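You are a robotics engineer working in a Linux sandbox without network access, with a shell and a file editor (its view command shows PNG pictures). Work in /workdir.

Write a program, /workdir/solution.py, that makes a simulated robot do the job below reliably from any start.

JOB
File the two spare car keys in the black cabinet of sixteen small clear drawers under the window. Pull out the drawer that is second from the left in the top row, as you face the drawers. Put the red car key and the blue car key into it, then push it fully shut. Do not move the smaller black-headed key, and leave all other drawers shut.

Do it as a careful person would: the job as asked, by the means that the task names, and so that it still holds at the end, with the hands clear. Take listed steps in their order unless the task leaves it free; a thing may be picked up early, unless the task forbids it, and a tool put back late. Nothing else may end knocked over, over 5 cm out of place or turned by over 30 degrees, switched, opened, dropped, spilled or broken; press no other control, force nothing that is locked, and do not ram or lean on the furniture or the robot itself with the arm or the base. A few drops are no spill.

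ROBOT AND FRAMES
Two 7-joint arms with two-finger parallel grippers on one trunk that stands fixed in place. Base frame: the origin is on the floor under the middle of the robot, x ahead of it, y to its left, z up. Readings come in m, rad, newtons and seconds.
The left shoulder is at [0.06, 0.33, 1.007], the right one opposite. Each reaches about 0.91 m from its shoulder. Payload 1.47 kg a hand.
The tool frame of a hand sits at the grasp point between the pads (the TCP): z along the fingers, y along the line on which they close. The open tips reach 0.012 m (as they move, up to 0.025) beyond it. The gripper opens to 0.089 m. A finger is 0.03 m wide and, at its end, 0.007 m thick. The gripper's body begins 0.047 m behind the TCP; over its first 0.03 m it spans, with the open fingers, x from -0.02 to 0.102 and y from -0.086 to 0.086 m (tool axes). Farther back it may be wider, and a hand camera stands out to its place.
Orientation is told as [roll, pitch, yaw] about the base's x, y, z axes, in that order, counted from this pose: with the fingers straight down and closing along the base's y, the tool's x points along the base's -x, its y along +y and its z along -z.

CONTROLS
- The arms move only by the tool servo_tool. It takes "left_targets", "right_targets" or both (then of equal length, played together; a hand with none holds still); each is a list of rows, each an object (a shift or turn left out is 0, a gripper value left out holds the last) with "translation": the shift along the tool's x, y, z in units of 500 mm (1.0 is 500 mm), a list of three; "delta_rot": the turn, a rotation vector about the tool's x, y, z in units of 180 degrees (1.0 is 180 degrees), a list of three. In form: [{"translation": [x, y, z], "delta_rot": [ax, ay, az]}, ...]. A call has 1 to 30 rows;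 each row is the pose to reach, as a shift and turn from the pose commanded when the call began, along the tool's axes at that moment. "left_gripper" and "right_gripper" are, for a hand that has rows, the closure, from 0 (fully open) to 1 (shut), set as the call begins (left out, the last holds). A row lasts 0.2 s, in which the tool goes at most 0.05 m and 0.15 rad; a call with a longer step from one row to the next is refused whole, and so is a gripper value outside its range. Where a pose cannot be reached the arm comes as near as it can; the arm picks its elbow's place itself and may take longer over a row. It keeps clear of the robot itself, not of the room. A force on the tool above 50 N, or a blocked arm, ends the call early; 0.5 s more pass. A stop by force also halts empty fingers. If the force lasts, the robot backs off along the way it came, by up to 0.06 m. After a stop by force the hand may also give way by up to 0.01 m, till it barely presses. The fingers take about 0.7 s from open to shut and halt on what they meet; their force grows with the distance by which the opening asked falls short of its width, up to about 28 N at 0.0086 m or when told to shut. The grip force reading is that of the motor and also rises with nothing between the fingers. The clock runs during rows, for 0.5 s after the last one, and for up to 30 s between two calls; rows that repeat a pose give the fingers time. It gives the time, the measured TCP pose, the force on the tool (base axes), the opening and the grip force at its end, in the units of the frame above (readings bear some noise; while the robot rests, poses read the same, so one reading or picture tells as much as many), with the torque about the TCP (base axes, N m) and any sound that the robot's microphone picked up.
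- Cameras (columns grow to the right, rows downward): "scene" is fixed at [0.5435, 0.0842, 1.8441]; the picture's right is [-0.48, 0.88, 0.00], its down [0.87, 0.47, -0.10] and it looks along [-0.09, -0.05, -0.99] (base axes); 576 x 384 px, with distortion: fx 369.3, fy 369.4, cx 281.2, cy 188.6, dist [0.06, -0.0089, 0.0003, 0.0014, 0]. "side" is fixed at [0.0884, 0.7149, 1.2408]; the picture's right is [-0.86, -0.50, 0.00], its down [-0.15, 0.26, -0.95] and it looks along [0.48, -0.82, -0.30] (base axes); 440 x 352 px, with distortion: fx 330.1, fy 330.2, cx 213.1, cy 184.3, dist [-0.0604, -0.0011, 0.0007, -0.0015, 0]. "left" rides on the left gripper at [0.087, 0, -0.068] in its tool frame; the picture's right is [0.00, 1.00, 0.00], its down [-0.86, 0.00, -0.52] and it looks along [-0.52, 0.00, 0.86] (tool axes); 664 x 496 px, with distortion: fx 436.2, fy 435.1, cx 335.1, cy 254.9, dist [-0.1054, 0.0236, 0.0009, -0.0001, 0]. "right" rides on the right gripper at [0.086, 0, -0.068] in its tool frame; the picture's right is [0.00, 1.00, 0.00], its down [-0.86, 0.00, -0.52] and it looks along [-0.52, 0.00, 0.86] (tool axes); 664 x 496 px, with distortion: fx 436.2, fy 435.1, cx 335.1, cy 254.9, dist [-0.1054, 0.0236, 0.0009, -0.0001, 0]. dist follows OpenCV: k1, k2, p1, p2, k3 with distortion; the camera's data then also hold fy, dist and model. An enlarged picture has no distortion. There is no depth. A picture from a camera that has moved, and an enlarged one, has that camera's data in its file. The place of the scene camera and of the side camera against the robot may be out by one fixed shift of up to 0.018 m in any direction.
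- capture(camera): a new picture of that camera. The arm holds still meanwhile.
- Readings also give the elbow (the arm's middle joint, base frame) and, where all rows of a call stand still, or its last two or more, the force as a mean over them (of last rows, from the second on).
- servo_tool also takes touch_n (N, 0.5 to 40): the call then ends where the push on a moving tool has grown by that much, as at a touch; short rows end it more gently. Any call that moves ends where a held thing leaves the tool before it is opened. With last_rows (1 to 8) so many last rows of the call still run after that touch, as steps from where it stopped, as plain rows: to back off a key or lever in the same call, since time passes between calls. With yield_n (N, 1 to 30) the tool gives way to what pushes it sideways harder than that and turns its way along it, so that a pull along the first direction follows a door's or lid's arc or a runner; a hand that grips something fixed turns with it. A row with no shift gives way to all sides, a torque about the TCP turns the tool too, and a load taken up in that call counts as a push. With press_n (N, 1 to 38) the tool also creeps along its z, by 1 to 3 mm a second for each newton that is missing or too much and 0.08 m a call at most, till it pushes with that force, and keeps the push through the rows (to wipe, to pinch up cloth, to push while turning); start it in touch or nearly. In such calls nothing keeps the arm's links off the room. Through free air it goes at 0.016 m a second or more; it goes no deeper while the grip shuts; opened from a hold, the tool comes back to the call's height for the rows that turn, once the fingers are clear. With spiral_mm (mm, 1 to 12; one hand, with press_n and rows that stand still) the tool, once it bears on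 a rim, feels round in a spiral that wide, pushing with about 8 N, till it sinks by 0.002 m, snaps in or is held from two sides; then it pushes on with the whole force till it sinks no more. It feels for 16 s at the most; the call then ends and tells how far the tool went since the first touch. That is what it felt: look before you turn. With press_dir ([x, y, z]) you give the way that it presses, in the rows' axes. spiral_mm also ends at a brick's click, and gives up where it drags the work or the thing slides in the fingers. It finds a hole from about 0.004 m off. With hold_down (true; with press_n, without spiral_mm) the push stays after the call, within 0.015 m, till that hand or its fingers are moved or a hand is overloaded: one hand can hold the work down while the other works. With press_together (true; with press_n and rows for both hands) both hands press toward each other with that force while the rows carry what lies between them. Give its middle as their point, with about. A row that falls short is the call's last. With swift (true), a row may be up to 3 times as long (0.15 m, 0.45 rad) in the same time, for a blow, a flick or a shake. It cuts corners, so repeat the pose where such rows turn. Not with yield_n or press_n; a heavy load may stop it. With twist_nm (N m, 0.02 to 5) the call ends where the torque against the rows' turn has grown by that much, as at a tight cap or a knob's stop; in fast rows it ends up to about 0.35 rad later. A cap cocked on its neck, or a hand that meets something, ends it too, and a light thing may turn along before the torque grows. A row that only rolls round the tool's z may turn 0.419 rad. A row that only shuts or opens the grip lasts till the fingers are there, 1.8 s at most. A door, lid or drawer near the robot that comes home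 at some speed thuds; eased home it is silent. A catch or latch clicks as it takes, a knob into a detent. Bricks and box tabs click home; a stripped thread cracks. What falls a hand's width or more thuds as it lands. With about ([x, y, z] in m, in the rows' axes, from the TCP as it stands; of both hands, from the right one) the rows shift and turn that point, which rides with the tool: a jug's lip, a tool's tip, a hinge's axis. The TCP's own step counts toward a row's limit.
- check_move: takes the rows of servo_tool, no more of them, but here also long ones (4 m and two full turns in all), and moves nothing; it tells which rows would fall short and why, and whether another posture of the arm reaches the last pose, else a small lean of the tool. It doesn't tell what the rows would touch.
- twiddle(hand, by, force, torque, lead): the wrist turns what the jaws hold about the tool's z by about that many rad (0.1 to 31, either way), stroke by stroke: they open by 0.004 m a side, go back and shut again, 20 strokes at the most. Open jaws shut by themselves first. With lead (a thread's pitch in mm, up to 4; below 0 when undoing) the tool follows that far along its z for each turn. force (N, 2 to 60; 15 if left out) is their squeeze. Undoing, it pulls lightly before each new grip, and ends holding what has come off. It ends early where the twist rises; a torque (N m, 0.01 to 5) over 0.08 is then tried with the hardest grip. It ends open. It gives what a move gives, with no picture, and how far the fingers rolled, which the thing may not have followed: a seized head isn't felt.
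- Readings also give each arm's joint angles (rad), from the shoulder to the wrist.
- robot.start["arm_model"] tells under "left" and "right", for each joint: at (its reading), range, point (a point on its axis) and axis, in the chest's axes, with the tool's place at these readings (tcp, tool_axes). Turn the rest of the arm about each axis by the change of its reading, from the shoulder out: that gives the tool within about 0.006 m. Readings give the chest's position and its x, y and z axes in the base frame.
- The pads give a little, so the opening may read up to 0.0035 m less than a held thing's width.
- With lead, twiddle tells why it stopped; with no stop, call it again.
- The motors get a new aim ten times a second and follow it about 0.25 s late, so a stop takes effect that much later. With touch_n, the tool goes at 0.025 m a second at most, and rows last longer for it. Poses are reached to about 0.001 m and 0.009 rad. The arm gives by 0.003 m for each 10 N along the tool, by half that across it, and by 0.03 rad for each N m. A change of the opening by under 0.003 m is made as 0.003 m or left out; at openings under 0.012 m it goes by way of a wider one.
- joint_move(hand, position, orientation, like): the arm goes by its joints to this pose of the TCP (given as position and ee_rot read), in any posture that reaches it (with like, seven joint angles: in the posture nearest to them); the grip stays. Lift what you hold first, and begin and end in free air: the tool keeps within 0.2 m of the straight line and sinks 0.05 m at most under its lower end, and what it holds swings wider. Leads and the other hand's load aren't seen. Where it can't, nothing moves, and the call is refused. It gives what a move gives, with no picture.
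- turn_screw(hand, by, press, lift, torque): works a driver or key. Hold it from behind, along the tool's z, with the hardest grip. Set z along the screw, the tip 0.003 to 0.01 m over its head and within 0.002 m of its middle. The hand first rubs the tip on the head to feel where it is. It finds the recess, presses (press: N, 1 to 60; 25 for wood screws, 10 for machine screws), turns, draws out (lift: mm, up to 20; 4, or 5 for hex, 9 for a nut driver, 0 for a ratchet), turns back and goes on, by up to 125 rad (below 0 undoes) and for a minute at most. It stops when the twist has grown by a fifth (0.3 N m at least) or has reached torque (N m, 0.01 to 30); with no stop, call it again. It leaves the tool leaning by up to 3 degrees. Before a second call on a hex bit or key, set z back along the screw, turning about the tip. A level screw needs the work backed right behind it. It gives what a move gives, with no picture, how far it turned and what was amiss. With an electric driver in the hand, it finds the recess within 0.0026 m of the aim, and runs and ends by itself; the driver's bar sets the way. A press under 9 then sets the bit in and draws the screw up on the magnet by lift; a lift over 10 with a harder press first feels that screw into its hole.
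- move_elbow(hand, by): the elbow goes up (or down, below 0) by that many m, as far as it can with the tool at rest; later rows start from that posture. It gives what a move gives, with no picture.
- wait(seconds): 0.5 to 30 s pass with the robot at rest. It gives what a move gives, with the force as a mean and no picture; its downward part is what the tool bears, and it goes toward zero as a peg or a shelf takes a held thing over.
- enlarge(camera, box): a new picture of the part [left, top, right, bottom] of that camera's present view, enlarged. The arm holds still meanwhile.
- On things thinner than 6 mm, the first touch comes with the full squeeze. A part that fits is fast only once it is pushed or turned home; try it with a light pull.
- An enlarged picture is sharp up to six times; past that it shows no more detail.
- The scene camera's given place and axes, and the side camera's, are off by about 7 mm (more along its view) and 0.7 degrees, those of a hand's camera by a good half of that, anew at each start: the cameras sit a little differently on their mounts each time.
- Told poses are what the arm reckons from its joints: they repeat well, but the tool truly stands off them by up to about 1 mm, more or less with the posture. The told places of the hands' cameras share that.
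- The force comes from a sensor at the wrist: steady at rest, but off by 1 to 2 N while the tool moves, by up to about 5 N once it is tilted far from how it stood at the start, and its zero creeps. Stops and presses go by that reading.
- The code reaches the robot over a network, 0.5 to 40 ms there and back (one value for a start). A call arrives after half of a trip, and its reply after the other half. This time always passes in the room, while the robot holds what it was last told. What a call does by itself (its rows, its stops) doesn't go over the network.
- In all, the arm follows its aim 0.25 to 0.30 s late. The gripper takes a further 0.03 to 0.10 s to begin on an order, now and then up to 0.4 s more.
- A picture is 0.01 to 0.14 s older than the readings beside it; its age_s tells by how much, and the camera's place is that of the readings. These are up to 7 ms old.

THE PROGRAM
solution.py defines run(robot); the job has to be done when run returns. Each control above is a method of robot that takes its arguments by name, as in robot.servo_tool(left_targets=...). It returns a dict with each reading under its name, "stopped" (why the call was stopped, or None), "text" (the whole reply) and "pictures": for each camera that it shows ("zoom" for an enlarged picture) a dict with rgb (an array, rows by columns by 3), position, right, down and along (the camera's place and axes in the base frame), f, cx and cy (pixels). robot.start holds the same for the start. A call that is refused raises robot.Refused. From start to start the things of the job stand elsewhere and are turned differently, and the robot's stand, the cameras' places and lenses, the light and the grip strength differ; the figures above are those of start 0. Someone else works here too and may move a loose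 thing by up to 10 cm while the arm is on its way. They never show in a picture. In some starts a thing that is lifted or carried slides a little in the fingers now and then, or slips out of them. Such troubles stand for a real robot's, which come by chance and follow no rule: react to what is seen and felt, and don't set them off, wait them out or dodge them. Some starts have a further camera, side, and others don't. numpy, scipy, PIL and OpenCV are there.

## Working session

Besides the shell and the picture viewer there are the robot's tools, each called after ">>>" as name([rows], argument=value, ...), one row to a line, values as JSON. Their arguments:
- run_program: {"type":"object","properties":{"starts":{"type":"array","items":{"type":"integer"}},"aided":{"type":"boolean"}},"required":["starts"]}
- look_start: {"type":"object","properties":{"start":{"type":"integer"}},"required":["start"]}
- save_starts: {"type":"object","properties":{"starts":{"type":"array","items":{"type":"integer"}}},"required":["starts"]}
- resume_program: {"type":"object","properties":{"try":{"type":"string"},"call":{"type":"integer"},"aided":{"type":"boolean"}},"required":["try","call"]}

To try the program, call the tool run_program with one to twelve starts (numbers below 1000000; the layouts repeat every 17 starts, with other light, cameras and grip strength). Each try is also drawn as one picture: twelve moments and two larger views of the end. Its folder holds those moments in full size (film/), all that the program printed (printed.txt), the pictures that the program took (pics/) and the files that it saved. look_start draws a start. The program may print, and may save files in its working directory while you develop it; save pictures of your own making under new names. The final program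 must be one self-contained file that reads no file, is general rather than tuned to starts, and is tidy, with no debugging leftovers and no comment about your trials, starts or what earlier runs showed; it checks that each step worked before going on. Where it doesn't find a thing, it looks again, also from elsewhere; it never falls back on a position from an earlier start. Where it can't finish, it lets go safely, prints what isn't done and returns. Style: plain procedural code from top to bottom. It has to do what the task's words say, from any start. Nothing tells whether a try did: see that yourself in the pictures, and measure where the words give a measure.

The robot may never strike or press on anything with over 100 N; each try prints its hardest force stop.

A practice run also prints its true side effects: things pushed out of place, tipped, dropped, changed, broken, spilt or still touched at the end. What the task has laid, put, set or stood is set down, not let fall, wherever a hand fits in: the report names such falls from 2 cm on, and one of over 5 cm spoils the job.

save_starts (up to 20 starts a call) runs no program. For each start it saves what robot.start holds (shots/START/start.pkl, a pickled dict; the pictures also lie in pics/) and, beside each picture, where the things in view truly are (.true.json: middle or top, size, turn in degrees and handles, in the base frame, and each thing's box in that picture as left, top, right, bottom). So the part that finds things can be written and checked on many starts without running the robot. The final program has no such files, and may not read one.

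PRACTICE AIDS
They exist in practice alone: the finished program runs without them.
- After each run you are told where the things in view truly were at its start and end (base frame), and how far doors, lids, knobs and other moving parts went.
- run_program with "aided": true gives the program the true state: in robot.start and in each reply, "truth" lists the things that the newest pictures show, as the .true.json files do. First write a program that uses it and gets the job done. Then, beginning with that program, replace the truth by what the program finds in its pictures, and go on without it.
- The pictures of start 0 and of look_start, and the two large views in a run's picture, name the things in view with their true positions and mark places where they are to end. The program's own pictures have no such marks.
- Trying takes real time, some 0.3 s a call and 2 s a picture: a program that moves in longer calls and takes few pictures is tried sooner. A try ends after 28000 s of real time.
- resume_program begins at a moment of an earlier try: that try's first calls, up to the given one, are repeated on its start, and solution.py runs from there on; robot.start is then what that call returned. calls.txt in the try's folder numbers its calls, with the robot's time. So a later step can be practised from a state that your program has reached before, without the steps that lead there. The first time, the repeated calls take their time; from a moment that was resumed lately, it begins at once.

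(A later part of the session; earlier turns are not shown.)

```bash
cd /workdir/dev; wc -l p*.py; cat p0_head.py p1_kin.py
```

```text
   52 p0_head.py
  164 p1_kin.py
  139 p2_cab.py
  129 p3_keys.py
  184 p4_move.py
  196 p5_plan.py
  254 p6_task.py
   53 p9_debug.py
 1171 total
"""Files the red and the blue car key in the top row's second drawer and shuts it.

Lengths are in metres. Places are in the cabinet's frame unless a name says otherwise: its origin
is the middle of the front's lower edge, x points into the cabinet, y to the left and z up.
"""
import itertools

import cv2
import numpy as np
from scipy import ndimage, optimize
from scipy.spatial.transform import Rotation

HANDS = ("left", "right")
COLOURS = ("red", "blue")
SIDE = {"left": 1.0, "right": -1.0}
UP = np.array([0.0, 0.0, 1.0])

# The cabinet and the furniture round it; a box is its lowest and its highest corner.
COLUMN, ROW = 0.0972, 0.0732
DIVIDER_DEPTH, SHELF_DEPTH, SHELF_Z = 0.0045, 0.001, 0.0035
DRAWER_Y = COLUMN / 2
TAB_Z, TAB_WIDTH, TAB_REACH, TAB_OPENING = 0.263, 0.057, 0.018, 0.069
FLOOR_Z, RIM_Z = 0.231, 0.290
DRAWER_INSIDE, TRAVEL = 0.083, 0.125
TABLE_HEIGHT, TABLE_DEPTH, TABLE_HALF = 0.71, 0.405, 0.235
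CABINET = ((0.0, -0.2, 0.0), (0.165, 0.2, 0.302))
TABS = ((-TAB_REACH, -0.18, 0.04), (0.0, 0.18, 0.268))
OPEN_DRAWER = ((-TRAVEL - TAB_REACH, 0.002, 0.222), (0.0, 0.095, RIM_Z))
COOLER = ((-0.12, 0.30, -0.7), (0.25, 0.66, 0.3))
BOTTLE = ((-0.09, 0.33, 0.3), (0.25, 0.64, 0.8))
PLANT = ((-0.19, -0.7, 0.0), (0.13, -0.38, 0.42))
SILL = ((0.13, -0.8, 0.35), (0.4, 0.8, 1.5))

# The keys; their parts are boxes about the middle of the head, with x along the blade.
HEAD, HEAD_ROUNDING, BLADE_LENGTH = np.array([0.044, 0.032, 0.013]), 0.004, 0.036
CAR_PARTS = ((-HEAD / 2, HEAD / 2), ((0.022, -0.004, -0.0015), (0.058, 0.004, 0.0015)))
SMALL_HEAD, SMALL_LENGTH, SMALL_TOP = 0.025, 0.05, 0.005
SMALL_PARTS = (((-0.014, -0.014, -0.01), (0.014, 0.014, 0.0025)), ((0.0, -0.005, -0.01), (0.038, 0.005, 0.001)))

# The hand.
FULL_OPENING, FINGER_HALF = 0.0889, 0.015
CAMERA_PLACE = np.array([0.087, 0.0, -0.068])
CAMERA_AXES = np.array([[0.0, -0.856, -0.517], [1.0, 0.0, 0.0], [0.0, -0.517, 0.856]])
TOOL_AT_ZERO = np.diag([-1.0, 1.0, -1.0])
EASY_POSTURE = np.array([0.5, 0.1, 0.0, 1.5, 0.0, 1.4, 0.5])
STRETCHED_ELBOW = 0.72

state = {}


class Trouble(Exception):
    """A step that cannot be finished."""


# ---------------------------------------------------------------- geometry and kinematics

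def turn(axis, degrees):
    return Rotation.from_euler(axis, degrees, degrees=True).as_matrix()


def attitude(heading, tilt):
    """Tool axes with the camera toward the heading and the fingers swung that way by the tilt."""
    return turn("z", heading) @ turn("y", -tilt) @ np.diag([1.0, -1.0, -1.0])


def direction(degrees):
    return np.array([np.cos(np.radians(degrees)), np.sin(np.radians(degrees)), 0.0])


def wrapped(degrees):
    return (degrees + 180.0) % 360.0 - 180.0


def to_base(point, axes):
    return state["origin"] + state["axes"] @ point, state["axes"] @ axes


def read_pose(reading, hand):
    """The tool's pose in the base frame."""
    axes = Rotation.from_euler("xyz", reading[hand + "_ee_rot"]).as_matrix() @ TOOL_AT_ZERO
    return np.array(reading[hand + "_position"], float), axes


def tool_pose(hand):
    point, axes = read_pose(state["reading"], hand)
    return state["axes"].T @ (point - state["origin"]), state["axes"].T @ axes


def joints(hand):
    return np.array(state["reading"][hand + "_joint angles"], float)


def forward(hand, postures):
    """Joint points, joint axes, tool place and tool axes for a stack of postures."""
    model = state["arms"][hand]
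    rot = np.tile(state["axes"].T, (len(postures), 1, 1))
    shift = np.tile(state["axes"].T @ (state["chest"] - state["origin"]), (len(postures), 1))
    points, axes = [], []
    for j, (point, axis) in enumerate(zip(np.array(model["point"]), np.array(model["axis"]))):
        points.append(shift + rot @ point)
        axes.append(rot @ axis)
        rot = rot @ Rotation.from_rotvec(np.outer(postures[:, j] - model["at"][j], axis)).as_matrix()
        shift = points[-1] - rot @ point
    tool = shift + rot @ np.array(model["tcp"])
    return np.stack(points, 1), np.stack(axes, 1), tool, rot @ np.array(model["tool_axes"]).T


def inverse(hand, places, attitudes, seeds, relax=0.0, rounds=12):
    """Postures for a stack of poses, eased toward an elbow-up arm by relax, and which are usable."""
    low, high = np.array(state["arms"][hand]["range"]).T + [[0.15], [-0.15]]
    low[3] = STRETCHED_ELBOW
    pull = np.array([0.0, 0.3, 1.0, 0.0, 0.5, 0.3, 0.05])
    postures = np.array(seeds, float)
    for k in range(rounds + 1):
        points, axes, tool, tool_axes = forward(hand, postures)
        twist = Rotation.from_matrix(attitudes @ tool_axes.transpose(0, 2, 1)).as_rotvec()
        error = np.hstack([places - tool, 0.3 * twist])
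        if k == rounds:
            return postures, np.linalg.norm(error, axis=1) < 0.001
        slopes = np.concatenate([np.cross(axes, tool[:, None] - points), 0.3 * axes], 2)
        solver = slopes @ np.linalg.inv(slopes.transpose(0, 2, 1) @ slopes + 1e-4 * np.eye(6))
        drift = (relax if k < rounds - 6 else 0.0) * pull * (EASY_POSTURE - postures)
        error -= np.einsum("nji,nj->ni", slopes, drift)
        step = drift + np.einsum("nji,ni->nj", solver, error)
        step /= np.maximum(1.0, np.abs(step).max(1, keepdims=True) / 0.4)
        postures = np.clip(postures + step, low, high)


def postures_for(hand, places, attitudes):
    """Elbow-up postures for a stack of poses, and which are usable."""
    places, attitudes = np.array(places), np.array(attitudes)
    seeds = np.tile(EASY_POSTURE, (len(places), 1))
    headings = np.arctan2(attitudes[:, 0, 1], -attitudes[:, 1, 1])
    seeds[:, 6] = np.radians(wrapped(np.degrees(seeds[:, 6] + SIDE[hand] * headings)))
    return inverse(hand, places, attitudes, seeds, relax=0.4, rounds=40)


def line(start, end, step=0.04, swing=0.13):
    """Poses along the straight way from one pose to another, without the first."""
    shift = end[0] - start[0]
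    twist = Rotation.from_matrix(start[1].T @ end[1]).as_rotvec()
    count = max(1, int(np.ceil(max(np.linalg.norm(shift) / step, np.linalg.norm(twist) / swing))))
    return [(start[0] + shift * part, start[1] @ Rotation.from_rotvec(twist * part).as_matrix())
            for part in np.arange(1, count + 1) / count]


def follow(hand, posture, poses):
    """The postures that the arm passes on straight ways through the poses, or None."""
    _, _, tool, tool_axes = forward(hand, posture[None])
    passed = [posture]
    for start, end in zip([(tool[0], tool_axes[0])] + poses, poses):
        for place, axes in line(start, end, 0.03):
            found, usable = inverse(hand, place[None], axes[None], passed[-1][None], rounds=3)
            if not usable[0] or np.abs(found[0] - passed[-1]).max() > 0.5:
                return None
            passed.append(found[0])
    return np.array(passed)


# ---------------------------------------------------------------- clearance

def link_angle(opening):
    return np.arcsin((opening / 2 - 0.009) / 0.055)


def tip_reach(opening):
    """How far the fingertips stand beyond the TCP at this opening."""
    return 0.055 * np.cos(link_angle(opening)) - 0.03


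def grid(xs, ys, zs):
    return np.array(list(itertools.product(xs, ys, zs)), float)


def hand_points(opening):
    """Points on the outline of the fingers, knuckles, body and housings, in the tool's frame."""
    half, tip, knuckle = opening / 2, tip_reach(opening), link_angle(opening) + 0.55
    across = np.linspace(-FINGER_HALF, FINGER_HALF, 7)
    finger = np.vstack([
        grid(across, [half, half + 0.007], [tip, tip - 0.006]),
        grid(across, [half, half + 0.013], tip - np.array([0.012, 0.025, 0.04])),
        grid([-0.008, 0.008], [half + 0.02], [tip - 0.048]),
        grid([-0.008, 0.008], [half + 0.031], [tip - 0.057]),
        grid([-0.008, 0.008], [0.036 + 0.053 * np.sin(knuckle)], [0.053 * np.cos(knuckle) - 0.091])])
    wide = np.linspace(-0.055, 0.055, 5)
    return np.vstack([
        finger, finger * [1, -1, 1],
        grid([-0.025, 0.025], wide, [-0.047]),
        grid([-0.033, 0.033], wide, [-0.08, -0.11]),
        grid([-0.04, 0.04], wide, [-0.14, -0.17]),
        grid([-0.057], [-0.02, 0.02], [-0.084, -0.124]),
        grid([0.05, 0.075, 0.101], [-0.013, 0.013], [-0.066, -0.105]),
        grid([0.115], [-0.013, 0.013], [-0.087])])


def room_boxes():
    return [CABINET, TABS, COOLER, BOTTLE, PLANT, SILL] + ([OPEN_DRAWER] if state["open"] else [])


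def box_distance(points, boxes):
    low, high = np.array(boxes).transpose(1, 0, 2)
    outside = np.maximum(low - points[..., None, :], points[..., None, :] - high)
    return (np.linalg.norm(np.maximum(outside, 0), axis=-1) + np.minimum(outside.max(-1), 0)).min(-1)


def clearance(hand, postures, opening, boxes):
    """The least room that hand and arm leave to the boxes and the table in these postures."""
    points, axes, tool, tool_axes = forward(hand, postures)
    outline = tool[:, None] + hand_points(opening) @ tool_axes.transpose(0, 2, 1)
    above_fingers = outline[:, hand_points(opening)[:, 2] < -0.03]
    gaps = [box_distance(outline, boxes).min(), above_fingers[..., 2].min()]
    balls = [(tool - back * tool_axes[..., 2], 0.052) for back in (0.18, 0.22, 0.26, 0.29)]
    balls += [(points[:, 3] + part * (points[:, 4] - points[:, 3]), 0.08) for part in np.linspace(0, 1, 6)]
    for centres, radius in balls:
        gaps.append(min(box_distance(centres, boxes).min(), centres[:, 2].min()) - radius)
    return min(gaps)
```

```bash
cd /workdir/dev; cat p2_cab.py p3_keys.py
```

```text
# ---------------------------------------------------------------- seeing the cabinet

def camera_of(picture, mount, origin, axes):
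    """The picture with its camera's pose, corrected by the mount's error, in the given frame."""
    told = np.array([picture["right"], picture["down"], picture["along"]], float).T
    place = np.array(picture["position"], float) + told @ mount[:3]
    return dict(picture, place=axes.T @ (place - origin),
                axes=axes.T @ told @ Rotation.from_rotvec(mount[3:]).as_matrix())


def lens(view):
    matrix = np.array([[view["f"], 0, view["cx"]], [0, view.get("fy", view["f"]), view["cy"]], [0, 0, 1.0]])
    return matrix, np.array(view.get("dist", np.zeros(5)), float)


def project(view, points):
    """Pixels of the points; those behind the camera or far off its axis land outside the picture."""
    matrix, (k1, k2, p1, p2, k3) = lens(view)
    local = (points - view["place"]) @ view["axes"]
    depth = np.maximum(local[..., 2], 1e-3)
    x, y = local[..., 0] / depth, local[..., 1] / depth
    r2 = x * x + y * y
    scale = 1 + r2 * (k1 + r2 * (k2 + r2 * k3))
    u = matrix[0, 2] + matrix[0, 0] * (x * scale + 2 * p1 * x * y + p2 * (r2 + 2 * x * x))
    v = matrix[1, 2] + matrix[1, 1] * (y * scale + p1 * (r2 + 2 * y * y) + 2 * p2 * x * y)
    return np.where((r2 < 2.0)[..., None], np.stack([u, v], -1), -100.0)


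def sample(image, pixels):
    """The float image's values at the pixels, NaN outside it."""
    table = pixels.reshape(-1, pixels.shape[-2], 2).astype(np.float32)
    values = cv2.remap(image, table, None, cv2.INTER_LINEAR,
                       borderMode=cv2.BORDER_CONSTANT, borderValue=(np.nan,) * 3)
    return values.reshape(pixels.shape[:-1] + image.shape[2:])


def finger_mask(picture, opening):
    """The pixels that the hand's own fingers may cover."""
    view = dict(picture, place=CAMERA_PLACE, axes=CAMERA_AXES)
    mask = np.zeros(picture["rgb"].shape[:2], np.uint8)
    for side in (-1, 1):
        corners = grid([-0.021, 0.021], side * (opening / 2 + np.array([-0.005, 0.02])),
                       [tip_reach(opening) + 0.006, -0.035])
        cv2.fillConvexPoly(mask, cv2.convexHull(project(view, corners).astype(np.int32)), 1)
    return mask > 0


def brightness(picture):
    grey = cv2.GaussianBlur(picture["rgb"].astype(np.float32).mean(2), (0, 0), 0.7)
    grey[finger_mask(picture, FULL_OPENING)] = np.nan
    return grey


def search_cabinet(picture, xs, ys, yaws):
    """The score, origin and yaw (base frame) at which a dark grid best matches the picture."""
    view = camera_of(picture, np.zeros(6), np.zeros(3), np.eye(3))
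    shade = np.log(brightness(picture) + 15.0)
    pitch = COLUMN / 32
    lateral = np.arange(ys[0] - 70 * pitch, ys[1] + 70 * pitch, pitch)
    levels = np.array([[0.003 + ROW * row + d for d in (0.0, 0.014, 0.028, 0.058)] for row in range(5)])
    shifts = np.arange(70, len(lateral) - 70)
    best = (-np.inf, None, None)
    for x, yaw in itertools.product(xs, yaws):
        start = np.array([x, np.mean(ys), TABLE_HEIGHT])
        along = start + np.outer(lateral - np.mean(ys), direction(yaw + 90))
        strip = sample(shade, project(view, along + levels[..., None, None] * UP))
        faces = strip[:4, 1:].mean(1)
        upright = np.minimum(np.roll(faces, 4, 1), np.roll(faces, -4, 1)) - faces
        level = np.minimum(strip[:3, 3], strip[1:4, 1]) - strip[1:4, 0]
        level = np.vstack([level, strip[0, 1] - strip[0, 0], strip[3, 3] - strip[4, 0]])
        rims = [np.roll(faces, -4, 1) - faces, np.roll(faces, 4, 1) - faces]
        upright, level, *rims = [np.nan_to_num(np.clip(c, -0.35, 0.35)).sum(0) for c in [upright, level] + rims]
        score = sum(upright[shifts + k] for k in (-32, 0, 32)) + rims[0][shifts - 64] + rims[1][shifts + 64]
        score = score + sum(level[shifts + k] for k in range(-56, 57, 16)) / 2
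        if score.max() > best[0]:
            best = (score.max(), along[shifts[score.argmax()]], yaw)
    return best[0] / 14.0, best[1], best[2]


def grid_marks():
    """Middles of short pieces of the inner shelves and dividers, the way across each, and along it."""
    dividers = grid([0.0], COLUMN * np.arange(-1, 2), (ROW * np.arange(4)[:, None] + [0.018, 0.056]).ravel())
    shelves = grid([0.0], (COLUMN * np.arange(-2, 2)[:, None] + [0.018, 0.079]).ravel(), ROW * np.arange(1, 4))
    across = np.array([[0.0, 1.0, 0.0]] * len(dividers) + [UP] * len(shelves))
    middles = np.vstack([dividers + [DIVIDER_DEPTH, 0, 0], shelves + [SHELF_DEPTH, 0, SHELF_Z]])
    return middles, across, across[:, [0, 2, 1]]


def measure_grid(view):
    """Finds the dark bars near where the view expects them: their indices and sight rays."""
    middles, across, along = grid_marks()
    offsets = np.arange(-0.016, 0.0161, 0.0004)
    points = (middles[:, None, None] + np.linspace(-0.005, 0.005, 9)[:, None, None] * along[:, None, None]
              + offsets[:, None] * across[:, None, None])
    profiles = sample(brightness(view), project(view, points)).mean(1)
    indices, found = [], []
    for index, profile in enumerate(profiles):
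        if np.isnan(profile).any():
            continue
        dark = 25 + int(ndimage.uniform_filter1d(profile, 9)[25:-25].argmin())
        flank = min(profile[dark:dark + 25].max(), profile[dark - 24:dark].max())
        half = (flank + profile[dark]) / 2
        if flank < 1.25 * profile[dark] + 6:
            continue
        edges = []
        for way in (-1, 1):
            out = dark + way * int(np.argmax(profile[dark::way] > half))
            edges.append(offsets[out] - way * 0.0004 * (profile[out] - half) / (profile[out] - profile[out - way]))
        indices.append(index)
        found.append(middles[index] + np.mean(edges) * across[index])
    local = (np.array(found).reshape(-1, 3) - view["place"]) @ view["axes"]
    return np.array(indices, int), local / np.linalg.norm(local, axis=1, keepdims=True)


def fit_cabinet(shots):
    """Fits the cabinet's pose and both hand cameras' mounts to (hand, picture, origin, yaw) shots."""
    middles, across, along = grid_marks()

    def views(values):
        mounts = dict(zip(HANDS, values[4:].reshape(2, 6)))
        return [camera_of(shot[1], mounts[shot[0]], values[:3], turn("z", np.degrees(values[3]))) for shot in shots]

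    def misfit(values):
        parts = [(values[2:3] - TABLE_HEIGHT) / 0.002, values[4:] / np.tile([0.004] * 2 + [0.007] * 4, 2)]
        for view, (indices, rays) in zip(views(values), seen):
            normals = np.cross(middles[indices] - view["place"], along[indices])
            normals /= np.linalg.norm(normals, axis=1, keepdims=True)
            parts.append(np.sum(normals * (rays @ view["axes"].T), 1) * view["f"])
        return np.concatenate(parts)

    seen = [measure_grid(camera_of(picture, np.zeros(6), origin, turn("z", yaw))) for _, picture, origin, yaw in shots]
    values = np.concatenate([shots[-1][2], [np.radians(shots[-1][3])], np.zeros(12)])
    for _ in range(3):
        values = optimize.least_squares(misfit, values, loss="soft_l1", x_scale=0.005).x
        seen = [measure_grid(view) for view in views(values)]
    agreeing = np.sum(np.abs(misfit(values)[13:]) < 1.5) / (len(shots) * len(middles))
    return values[:3], turn("z", np.degrees(values[3])), dict(zip(HANDS, values[4:].reshape(2, 6))), agreeing


# ---------------------------------------------------------------- seeing the keys

def tint(rgb, colour):
    """How strongly each pixel shows the colour, from about 0 to 1."""
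    red, green, blue = cv2.GaussianBlur(rgb.astype(np.float32), (0, 0), 0.6).transpose(2, 0, 1)
    if colour == "red":
        return (red - green - np.abs(green - blue)) / (red + 20.0)
    return (blue - 0.6 * red - 0.4 * green) / (blue + 15.0)


def outlines(view, colour, hidden):
    """The rims of the patches of this colour: sight slopes, and which of them border on hidden pixels."""
    strength = np.where(hidden, -1.0, tint(view["rgb"], colour))
    labels, count = ndimage.label(ndimage.binary_opening(strength > 0.36, iterations=2))
    areas = ndimage.sum(labels > 0, labels, np.arange(1, count + 1))
    blind = ndimage.binary_dilation(hidden, iterations=2, border_value=1)
    found = []
    for label in 1 + np.argsort(-areas)[:5]:
        core = labels == label
        near = ndimage.binary_dilation(core, iterations=5)
        around = near & ~ndimage.binary_dilation(core, iterations=3) & ~hidden
        level = (np.median(strength[core]) + np.percentile(strength[around], 70)) / 2 if around.any() else 0.36
        patch = (strength > level) & near
        rims, _ = cv2.findContours(patch.astype(np.uint8), cv2.RETR_EXTERNAL, cv2.CHAIN_APPROX_NONE)
        if rims:
            rim = max(rims, key=cv2.contourArea)
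            slopes = cv2.undistortPoints(rim.astype(np.float64), *lens(view))[:, 0]
            found.append((slopes, blind[rim[:, 0, 1], rim[:, 0, 0]]))
    return found


def fit_head(view, outline, pose_of, guesses):
    """Fits a car key's head to an outline; gives the best values for pose_of and the misfit in metres."""
    slopes, blind = outline
    ways = np.array([direction(angle)[:2] for angle in range(0, 360, 10)])
    extents = slopes @ ways.T
    clear = ~blind[extents.argmax(0)]
    if clear.sum() < 14:
        return guesses[0], np.inf
    ways, extents = ways[clear], extents.max(0)[clear]
    corners = grid([-1, 1], [-1, 1], [-1, 1]) * (HEAD / 2 - HEAD_ROUNDING)

    def misfit(values):
        centre, axes = pose_of(values)
        local = (centre + corners @ axes.T - view["place"]) @ view["axes"]
        depth = np.maximum(local[:, 2:], 0.01)
        return (((local[:, :2] @ ways.T + HEAD_ROUNDING) / depth).max(0) - extents) * depth.mean()

    fits = [optimize.least_squares(misfit, guess, loss="soft_l1", f_scale=0.001, x_scale="jac", max_nfev=30)
            for guess in guesses]
    best = min(fits, key=lambda fit: fit.cost)
    return best.x, np.sqrt(np.mean(best.fun ** 2))


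def ground_point(view, slope, height):
    ray = view["axes"] @ np.append(slope, 1.0)
    return view["place"] + ray * (height - view["place"][2]) / min(ray[2], -1e-3)


def blade_contrast(view, centre, axes, start, length):
    """How far a narrow strip along the axes' x stands out from both its flanks, or NaN if out of sight."""
    points = grid(np.linspace(start + 0.004, start + length - 0.003, 8), [-0.0095, -0.002, 0.0, 0.002, 0.0095], [0.0])
    colours = np.log(sample(view["colours"], project(view, centre + points @ axes.T)).reshape(8, 5, 3) + 10.0)
    steps = np.median(colours[:, 1:4], 1, keepdims=True) - colours[:, [0, 4]]
    contrast = (0.5 * np.abs(steps.mean(2)) + np.abs(steps[..., 2] - steps[..., 0])).min(1)
    return np.nanmean(contrast) if np.isfinite(contrast).sum() >= 3 else np.nan


def find_small_key(view):
    """The black key's head and the yaw of its blade, or None."""
    step = 0.001
    xs, ys = np.arange(-TABLE_DEPTH, -0.002, step), np.arange(-TABLE_HALF, TABLE_HALF, step)
    plane = np.stack(np.broadcast_arrays(xs[:, None], ys, SMALL_TOP), -1)
    colours = sample(view["colours"], project(view, plane))
    shade = colours.max(2)
    if np.isfinite(shade).sum() < 2000:
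        return None
    filled = np.where(np.isfinite(shade), shade, np.nanmedian(shade)).astype(np.uint8)
    dark = (filled < 0.55 * cv2.medianBlur(filled, 91)) & ~(colours[..., 2] > 1.5 * colours[..., 0] + 12)
    dark = cv2.morphologyEx(dark.astype(np.uint8), cv2.MORPH_OPEN, cv2.getStructuringElement(cv2.MORPH_ELLIPSE, (13, 13)))
    squares = [cv2.minAreaRect(rim) for rim in cv2.findContours(dark, cv2.RETR_EXTERNAL, cv2.CHAIN_APPROX_NONE)[0]]
    squares = [(np.abs(np.array(size) * step - SMALL_HEAD).max(), middle) for middle, size, _ in squares]
    if not squares or min(squares)[0] > 0.007:
        return None
    column, row = min(squares)[1]
    centre = np.array([xs[0] + row * step, ys[0] + column * step, SMALL_TOP / 2])
    yaws = np.arange(0, 360, 5)
    contrasts = [blade_contrast(view, centre, turn("z", yaw), SMALL_HEAD / 2, SMALL_LENGTH - SMALL_HEAD) for yaw in yaws]
    return {"centre": centre, "yaw": float(yaws[np.nan_to_num(contrasts).argmax()])}


def find_car_key(view, colour, small_key, height=0.0):
    """The head of the car key that lies at this height and the yaw of its blade, or None."""
    def lying(values):
        return np.array([values[0], values[1], height + HEAD[2] / 2]), turn("z", values[2])

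    fits = []
    for outline in outlines(view, colour, view["hidden"]):
        spot = ground_point(view, outline[0].mean(0), height + HEAD[2] / 2)
        if -TABLE_DEPTH - 0.02 < spot[0] < 0.2 and -0.72 < spot[1] < TABLE_HALF + 0.02:
            fits.append(fit_head(view, outline, lying, [[spot[0], spot[1], yaw] for yaw in (0, 60, 120)]))
    if not fits or min(misfit for _, misfit in fits) > 0.0035:
        return None
    values, misfit = min(fits, key=lambda fit: fit[1])
    centre = lying(values)[0]
    ends = []
    for yaw in values[2] + np.array([0.0, 180.0]):
        contrasts = [blade_contrast(view, centre, turn("z", yaw + d), HEAD[0] / 2, BLADE_LENGTH) for d in (-4, 0, 4)]
        contrast = np.nan_to_num(contrasts, nan=0.06).max()
        middle = centre + direction(yaw) * (HEAD[0] + BLADE_LENGTH) / 2
        if small_key is not None and key_distance(middle[None], small_key, SMALL_PARTS)[0] < 0.005:
            contrast = 0.06
        ends.append((contrast, yaw))
    return {"centre": centre, "yaw": wrapped(max(ends)[1]), "misfit": misfit, "ends": [e[0] for e in ends]}


def key_distance(points, key, parts):
    """The points' distances from the head and blade of a lying key."""
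    return box_distance((points - key["centre"]) @ turn("z", key["yaw"]), parts)


def prepared(view, opening):
    """The view with the fingers masked out."""
    hidden = finger_mask(view, opening)
    colours = view["rgb"].astype(np.float32)
    colours[hidden] = np.nan
    return dict(view, hidden=hidden, colours=colours)
```

```bash
cd /workdir/dev; cat p4_move.py p5_plan.py
```

```text
# ---------------------------------------------------------------- moving and looking

def command(name, **arguments):
    state["reading"] = getattr(state["robot"], name)(**arguments)
    return state["reading"]["stopped"]


def opening_of(hand):
    return state["reading"][hand + "_grip_width"]


def glide(hand, poses, step=0.04, settle=0, **options):
    """Moves the tool straight through the poses; gives the reason if it was stopped."""
    ahead = [pose for leg in zip([tool_pose(hand)] + poses, poses) for pose in line(*leg, step)]
    ahead += ahead[-1:] * settle
    while ahead:
        place, axes = tool_pose(hand)
        rows = [{"translation": (axes.T @ (point - place) / 0.5).tolist(),
                 "delta_rot": (Rotation.from_matrix(axes.T @ goal).as_rotvec() / np.pi).tolist()}
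                for point, goal in ahead[:30]]
        stopped = command("servo_tool", **{hand + "_targets": rows}, **options)
        if stopped:
            return stopped
        ahead = ahead[30:]
    return None


def shift(hand, offset, **options):
    place, axes = tool_pose(hand)
    return glide(hand, [(place + offset, axes)], **options)


def set_opening(hand, opening):
    closure = float(np.clip(1.0 - opening / FULL_OPENING, 0.0, 1.0))
    command("servo_tool", **{hand + "_targets": [{"translation": [0.0, 0.0, 0.0]}] * 2, hand + "_gripper": closure})


def swing_is_clear(hand, start, end):
    postures = np.linspace(start, end, 25)
    boxes = room_boxes()
    needed = min(0.03, clearance(hand, postures[[0, -1]], FULL_OPENING, boxes) - 0.003)
    return clearance(hand, postures, FULL_OPENING, boxes) > needed and forward(hand, postures)[2][:, 2].min() > 0.04


def swing(hand, posture):
    """Goes to the posture by the joints; tells whether the arm got there."""
    _, _, tool, tool_axes = forward(hand, posture[None])
    place, axes = to_base(tool[0], tool_axes[0])
    try:
        stopped = command("joint_move", hand=hand, position=place.tolist(), like=posture.tolist(),
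                          orientation=Rotation.from_matrix(axes @ TOOL_AT_ZERO).as_euler("xyz").tolist())
    except state["robot"].Refused:
        return False
    return not stopped


def rest_posture(hand, x, y, z, tilt):
    """The posture for a pose beside the robot, given in the base frame with y outward."""
    place = state["axes"].T @ (np.array([x, SIDE[hand] * y, z]) - state["origin"])
    return postures_for(hand, [place], [state["axes"].T @ attitude(0, tilt)])[0][0]


def travel(hand, posture):
    """Takes the empty hand to the posture, by way of raised ones where the direct swing is not clear."""
    stations = [rest_posture(hand, 0.36, 0.16, 1.12, 20), rest_posture(hand, 0.3, 0.2, 1.25, 10),
                rest_posture(hand, 0.4, 0.1, 0.98, 30)]
    routes = [[]] + [[station] for station in stations] + [list(pair) for pair in itertools.permutations(stations, 2)]
    for route in routes:
        stops = route + [posture]
        if all(swing_is_clear(hand, *leg) for leg in zip([joints(hand)] + stops, stops)):
            if all(swing(hand, stop) for stop in stops):
                return True
    return False


def park(hand):
    if state["parked"][hand]:
        return
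    if not travel(hand, rest_posture(hand, 0.25, 0.42, 1.2, 0)):
        raise Trouble("the %s arm finds no clear way to its side" % hand)
    state["parked"][hand] = True


def reach(hand, pose, posture=None):
    """Brings the empty hand to the pose with the other arm out of the way; tells whether it got there."""
    if posture is None:
        postures, usable = postures_for(hand, [pose[0]], [pose[1]])
        if not usable[0] or clearance(hand, postures, FULL_OPENING, room_boxes()) < 0.015:
            return False
        posture = postures[0]
    park(HANDS[1 - HANDS.index(hand)])
    state["parked"][hand] = False
    return travel(hand, posture)


def take_picture(hand):
    command("wait", seconds=0.5)
    return state["robot"].capture(camera=hand)["pictures"][hand]


def look(hand):
    view = camera_of(take_picture(hand), state["mounts"][hand], state["origin"], state["axes"])
    return prepared(view, opening_of(hand))


def viewpoint(target, heading, dip, distance):
    """The tool pose whose camera looks at the target from this distance, dipped below level."""
    axes = attitude(heading, 121 - dip)
    return np.array(target) - axes @ (CAMERA_PLACE + distance * CAMERA_AXES[:, 2]), axes


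def locate_cabinet():
    """Finds the cabinet in the hands' pictures, then fits it and both cameras from close by."""
    pictures = [state["robot"].start["pictures"][hand] for hand in HANDS]
    wide = np.arange(0.5, 1.05, 0.006), (-0.4, 0.4), np.arange(-15, 16, 3)
    for lateral in (0.12, 0.0, 0.25):
        score, origin, yaw = max((search_cabinet(picture, *wide) for picture in pictures), key=lambda hit: hit[0])
        if score > 0.35:
            state.update(origin=origin, axes=turn("z", yaw))
            if fit_from_close_by():
                return
        pictures = []
        for hand in HANDS:
            park(HANDS[1 - HANDS.index(hand)])
            state["parked"][hand] = False
            if travel(hand, rest_posture(hand, 0.38, lateral, 1.18, 60)):
                pictures.append(take_picture(hand))
        if not pictures:
            break
    raise Trouble("the cabinet was not found")


def fit_from_close_by():
    shots = []
    for hand in HANDS:
        pictures = []
        for heading, dip in ((25, 52), (12, 56), (0, 50), (-25, 56)):
            if (heading != 12 or not pictures) and reach(hand, viewpoint((0, 0, 0.11), SIDE[hand] * heading, dip, 0.43)):
                pictures.append(take_picture(hand))
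        if len(pictures) < 2:
            return False
        x, y, _ = state["origin"]
        yaw = np.degrees(np.arctan2(state["axes"][1, 0], state["axes"][0, 0]))
        near = x + np.arange(-0.036, 0.037, 0.003), (y - 0.14, y + 0.14), yaw + np.arange(-4.5, 4.6, 1.5)
        hits = [search_cabinet(picture, *near) for picture in pictures]
        _, origin, yaw = max(hits, key=lambda hit: hit[0])
        state.update(origin=origin, axes=turn("z", yaw))
        first = state["robot"].start["pictures"][hand]
        pictures.append(first)
        hits.append(search_cabinet(first, near[0], origin[1] + np.array([-0.03, 0.03]), near[2]))
        shots += [(hand, picture, *hit[1:]) for picture, hit in zip(pictures, hits)
                  if hit[0] > 0.3 and np.linalg.norm(hit[1] - origin) < 0.04]
    if min(sum(shot[0] == hand for shot in shots) for hand in HANDS) < 2:
        return False
    origin, axes, mounts, agreeing = fit_cabinet(shots)
    if agreeing > 0.55:
        state.update(origin=origin, axes=axes, mounts=mounts)
    return agreeing > 0.55


def note_keys(view):
    """Records the keys that lie on the table in this view; gives the car keys' colours."""
    state["small"] = find_small_key(view) or state["small"]
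    found = {colour: find_car_key(view, colour, state["small"]) for colour in COLOURS if colour not in state["filed"]}
    state["keys"].update({colour: key for colour, key in found.items() if key})
    return [colour for colour, key in found.items() if key]


def seek(colour):
    """Looks over the table from one place after another until the key is seen."""
    sights = (((-0.27, 0.0, 0), 0, 88, 0.5), ((-0.31, 0.13, 0), 0, 90, 0.42), ((-0.31, -0.13, 0), 0, 90, 0.42),
              ((-0.1, 0.0, 0), 0, 55, 0.36), ((-0.1, 0.13, 0), 0, 70, 0.42), ((-0.1, -0.13, 0), 0, 70, 0.42),
              ((-0.28, -0.42, 0), 0, 88, 0.5), ((-0.2, 0.0, 0), 0, 80, 0.6))
    state["keys"].pop(colour, None)
    for sight in sights:
        for hand in sorted(HANDS, key=lambda hand: state["parked"][hand]):
            if reach(hand, viewpoint(*sight)):
                set_opening(hand, FULL_OPENING)
                if colour in note_keys(look(hand)):
                    return True
                break
    return False


# ---------------------------------------------------------------- planning a grasp

def pose_by_corner(corner, axes, opening, edge):
    """The tool pose that puts the fingertips' edge on the camera's side (1) or the other (-1) at a point."""
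    return corner - axes @ [edge * FINGER_HALF, 0.0, tip_reach(opening)], axes


def raised(pose, height):
    return pose[0] + height * UP, pose[1]


def hovering(pose):
    return pose[0] + 0.025 * UP - 0.07 * pose[1][:, 2], pose[1]


def make_grasp(key, offset, tilt, height, spare):
    """A grasp of the head by its sides (offset 0 or 180) or by its ends beside the blade (90 or 270)."""
    heading = wrapped(key["yaw"] + offset)
    by_ends = offset % 180 != 0
    width = HEAD[0] if by_ends else HEAD[1]
    behind = 0.013 if by_ends else FINGER_HALF * max(0.0, 1.0 - tilt / 40.0)
    corner = key["centre"] * [1, 1, 0] - behind * direction(heading) + height * UP
    pose = pose_by_corner(corner, attitude(heading, tilt), width, -1)
    in_hand = (pose[1].T @ (key["centre"] - pose[0]), pose[1].T @ turn("z", key["yaw"]))
    return {"recipe": (offset, tilt, height, spare), "pose": pose, "heading": heading, "tilt": tilt,
            "width": width, "opening": width + spare, "in_hand": in_hand}


def key_outline(in_hand):
    """Corner points of a held car key in the tool's frame."""
    corners = np.vstack([grid(*np.array(part).T) for part in CAR_PARTS])
    return in_hand[0] + corners @ in_hand[1].T


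def neighbour_gap(grasp, colour):
    """The room that the fingers leave to the other keys while they come down and close."""
    points = np.vstack([hand_points(opening) for opening in np.linspace(grasp["width"], grasp["opening"], 4)])
    points = grasp["pose"][0] + points @ grasp["pose"][1].T
    gaps = [key_distance(points, key, CAR_PARTS).min() - 0.002 for name, key in state["keys"].items() if name != colour]
    if state["small"]:
        gaps.append(key_distance(points, state["small"], SMALL_PARTS).min())
    return min(gaps + [1.0])


def grasp_choices(key, colour, offsets, tilts, best_tilt):
    """The grasps that fit between the other keys and the furniture, the best first."""
    choices = []
    for offset, tilt, height, spare in itertools.product(offsets, tilts, (0.0025, 0.0065), (0.024, 0.014)):
        by_ends = offset % 180 != 0
        if abs(wrapped(key["yaw"] + offset)) > 125 or (by_ends and (tilt < 45 or height > 0.003)):
            continue
        grasp = make_grasp(key, offset, tilt, height, spare)
        gap = neighbour_gap(grasp, colour)
        room = box_distance(grasp["pose"][0] + hand_points(grasp["opening"]) @ grasp["pose"][1].T, room_boxes()).min()
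        if gap > 0.001 and room > 0.005:
            cost = (abs(tilt - best_tilt) / 15 + abs(grasp["heading"]) / 90 + 3 * by_ends + 300 * height - 30 * spare
                    + 1500 * max(0.0, 0.005 - gap) + 300 * max(0.0, 0.02 - room))
            choices.append((cost, grasp))
    return [grasp for _, grasp in sorted(choices, key=lambda choice: choice[0])]


def path_is_clear(hand, posture, poses, grasp, margin):
    """Follows the poses with the key held; gives the last posture, or None if the way is not open."""
    passed = follow(hand, posture, poses)
    if passed is None or clearance(hand, passed, grasp["opening"], room_boxes()) < margin:
        return None
    _, _, tools, tool_axes = forward(hand, passed)
    carried = tools[:, None] + key_outline(grasp["in_hand"]) @ tool_axes.transpose(0, 2, 1)
    lifted = carried[carried[..., 2].min(1) > 0.02]
    return passed[-1] if not lifted.size or box_distance(lifted, room_boxes()).min() > 0.003 else None


def lift_path(grasp):
    """Up from the grasp, and first out from under the tabs where the key lies close to them."""
    place, axes = grasp["pose"]
    foremost = (place + key_outline(grasp["in_hand"]) @ axes.T)[:, 0].max()
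    back = np.array([-max(0.004, foremost + TAB_REACH + 0.012), 0.0, 0.0])
    return [(place + [-0.004, 0.0, 0.016], axes), (place + back + 0.022 * UP, axes), hovering((place + back, axes))]


def approach_posture(hand, grasp):
    """The posture from which this hand can go down to the grasp and lift the key, or None."""
    hover = hovering(grasp["pose"])
    postures, usable = postures_for(hand, [hover[0]], [hover[1]])
    if not usable[0] or clearance(hand, postures, FULL_OPENING, room_boxes()) < 0.012:
        return None
    poses = [raised(grasp["pose"], 0.018), grasp["pose"]] + lift_path(grasp)
    return postures[0] if path_is_clear(hand, postures[0], poses, grasp, 0.005) is not None else None


def over_drawer(in_hand, tilt):
    """The pose that holds the key just above the rim, in the middle of the drawer's opening."""
    axes = attitude(0, tilt)
    load = np.vstack([key_outline(in_hand), grid([-FINGER_HALF, FINGER_HALF], [0], [tip_reach(HEAD[1])])]) @ axes.T
    x = -(state["pulled"] or TRAVEL) / 2 - (load[:, 0].min() + load[:, 0].max()) / 2
    return np.array([x, state["drawer_y"], RIM_Z + 0.016 - load[:, 2].min()]), axes


def carry_path(start, in_hand, tilt):
    """From above the table back out from under the drawer, up in front of it and over its rim."""
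    goal, axes = over_drawer(in_hand, tilt)
    ahead = (np.vstack([key_outline(in_hand), hand_points(HEAD[1])]) @ axes.T)[:, 0].max()
    x = -TRAVEL - TAB_REACH - 0.025 - ahead
    low = max(start[0][2], 0.1)
    return [(np.array([min(x, start[0][0]), start[0][1], low]), start[1]),
            (np.array([x, goal[1], low + 0.02]), axes), (np.array([x, goal[1], goal[2]]), axes), (goal, axes)]


def lowering_path(in_hand, tilt, at_back):
    """From over the rim down to the drawer's floor, at its back or its front as far as the hand fits."""
    start, axes = over_drawer(in_hand, tilt)
    front, back = -state["pulled"] + 0.003, -state["pulled"] + 0.146
    walls = [((front - TAB_REACH, -1, FLOOR_Z), (front, 1, RIM_Z + 0.002)), ((back, -1, FLOOR_Z), (0.2, 1, RIM_Z)),
             ((0.0, -1, RIM_Z - 0.004), (0.2, 1, CABINET[1][2] + 0.002))]
    outline = np.vstack([key_outline(in_hand), hand_points(HEAD[1])])
    entered = (start - 0.036 * UP, axes)
    depth = RIM_Z + 0.016 - FLOOR_Z
    paths = []
    for ahead in np.arange(-0.02, 0.046, 0.003)[::-1 if at_back else 1]:
        end = start + [ahead, 0.0, -depth]
        poses = [entered, (end + 0.024 * UP, axes), (end, axes)]
        places = np.array([pose[0] for leg in zip(poses, poses[1:]) for pose in line(*leg, 0.005)])
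        gap = box_distance(places[:, None] + outline @ axes.T, walls).min()
        paths.append((-min(gap, 0.005), len(paths), poses))
    return min(paths)[2]


def plan_filing(key, colour):
    """A grasp with which the filing hand takes the key straight into the open drawer, or None."""
    hand, tilt = state["filer"], state["filing_tilt"]
    was_open, state["open"] = state["open"], True
    try:
        for grasp in grasp_choices(key, colour, (0, 180), [tilt + d for d in (-8, 0, 8, 15)], tilt + 2)[:12]:
            posture = approach_posture(hand, grasp) if abs(grasp["heading"]) < 100 else None
            if posture is not None:
                lifted = lift_path(grasp)[-1]
                poses = [lifted] + carry_path(lifted, grasp["in_hand"], tilt)
                if path_is_clear(hand, posture, poses, grasp, 0.012) is not None:
                    return dict(grasp, hand=hand, posture=posture)
        return None
    finally:
        state["open"] = was_open


def free_spots(colour):
    """Places on the table, well away from its edges, the drawer and the other keys, the best first."""
    spots = grid([-0.23, -0.27, -0.31], np.linspace(-0.14, 0.14, 9), [HEAD[2] / 2])
    others = [(key, CAR_PARTS) for name, key in state["keys"].items() if name != colour]
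    others += [(state["small"], SMALL_PARTS)] if state["small"] else []
    gaps = np.min([key_distance(spots, *other) for other in others] + [np.ones(len(spots))], 0)
    cost = np.linalg.norm(spots - [-0.26, DRAWER_Y, 0.0], axis=1) + 3 * np.maximum(0.0, 0.11 - gaps)
    return [spots[index] for index in np.argsort(cost) if gaps[index] > 0.07]


def set_down_pose(in_hand, target):
    axes = turn("z", target["yaw"]) @ in_hand[1].T
    return target["centre"] - axes @ in_hand[0], axes


def plan_move(key, colour):
    """A grasp and a free spot from which the key can then be filed, or None."""
    targets = [{"centre": spot, "yaw": yaw} for spot in free_spots(colour)[:4] for yaw in (0, -25, 25, -50, 50)]
    targets = list(itertools.islice((target for target in targets if plan_filing(target, colour)), 8))
    hands = sorted(HANDS, key=lambda hand: hand != state["filer"])
    for grasp in grasp_choices(key, colour, (0, 90, 180, 270), (0, 10, 20, 30, 38, 45, 50, 55), 20):
        for hand in hands:
            posture = approach_posture(hand, grasp)
            if posture is None:
                continue
            ways = [dict(target, yaw=target["yaw"] + flip) for target in targets for flip in (0, 180)]
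            for target in sorted(ways, key=lambda way: abs(wrapped(way["yaw"] + grasp["recipe"][0])) // 45):
                pose = set_down_pose(grasp["in_hand"], target)
                if abs(wrapped(target["yaw"] + grasp["recipe"][0])) < 100 and \
                        path_is_clear(hand, posture, move_path(lift_path(grasp)[-1], pose) + [pose], grasp, 0.01) is not None:
                    return dict(grasp, hand=hand, posture=posture, target=target)
    return None


def move_path(start, pose):
    """From a lifted pose away from the cabinet and over to just above the other."""
    back = np.array([min(start[0][0], -0.17 - state["open"] * 0.08), start[0][1], start[0][2]])
    return [start, (back, start[1]), raised(pose, 0.05), raised(pose, 0.012)]


def choose_filer():
    """Picks the hand that reaches into the open drawer most upright, and its tilt."""
    for tilt in range(12, 52, 2):
        places = [[-0.043, DRAWER_Y, RIM_Z + 0.05]]
        fits = [(postures_for(hand, places, [attitude(0, tilt)]), hand) for hand in HANDS]
        bends = [(postures[0, 3], hand) for (postures, usable), hand in fits if usable[0]]
        if bends and max(bends)[0] > STRETCHED_ELBOW + 0.05:
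            state.update(filer=max(bends)[1], filing_tilt=tilt)
            return
    raise Trouble("the drawer is out of reach")
```

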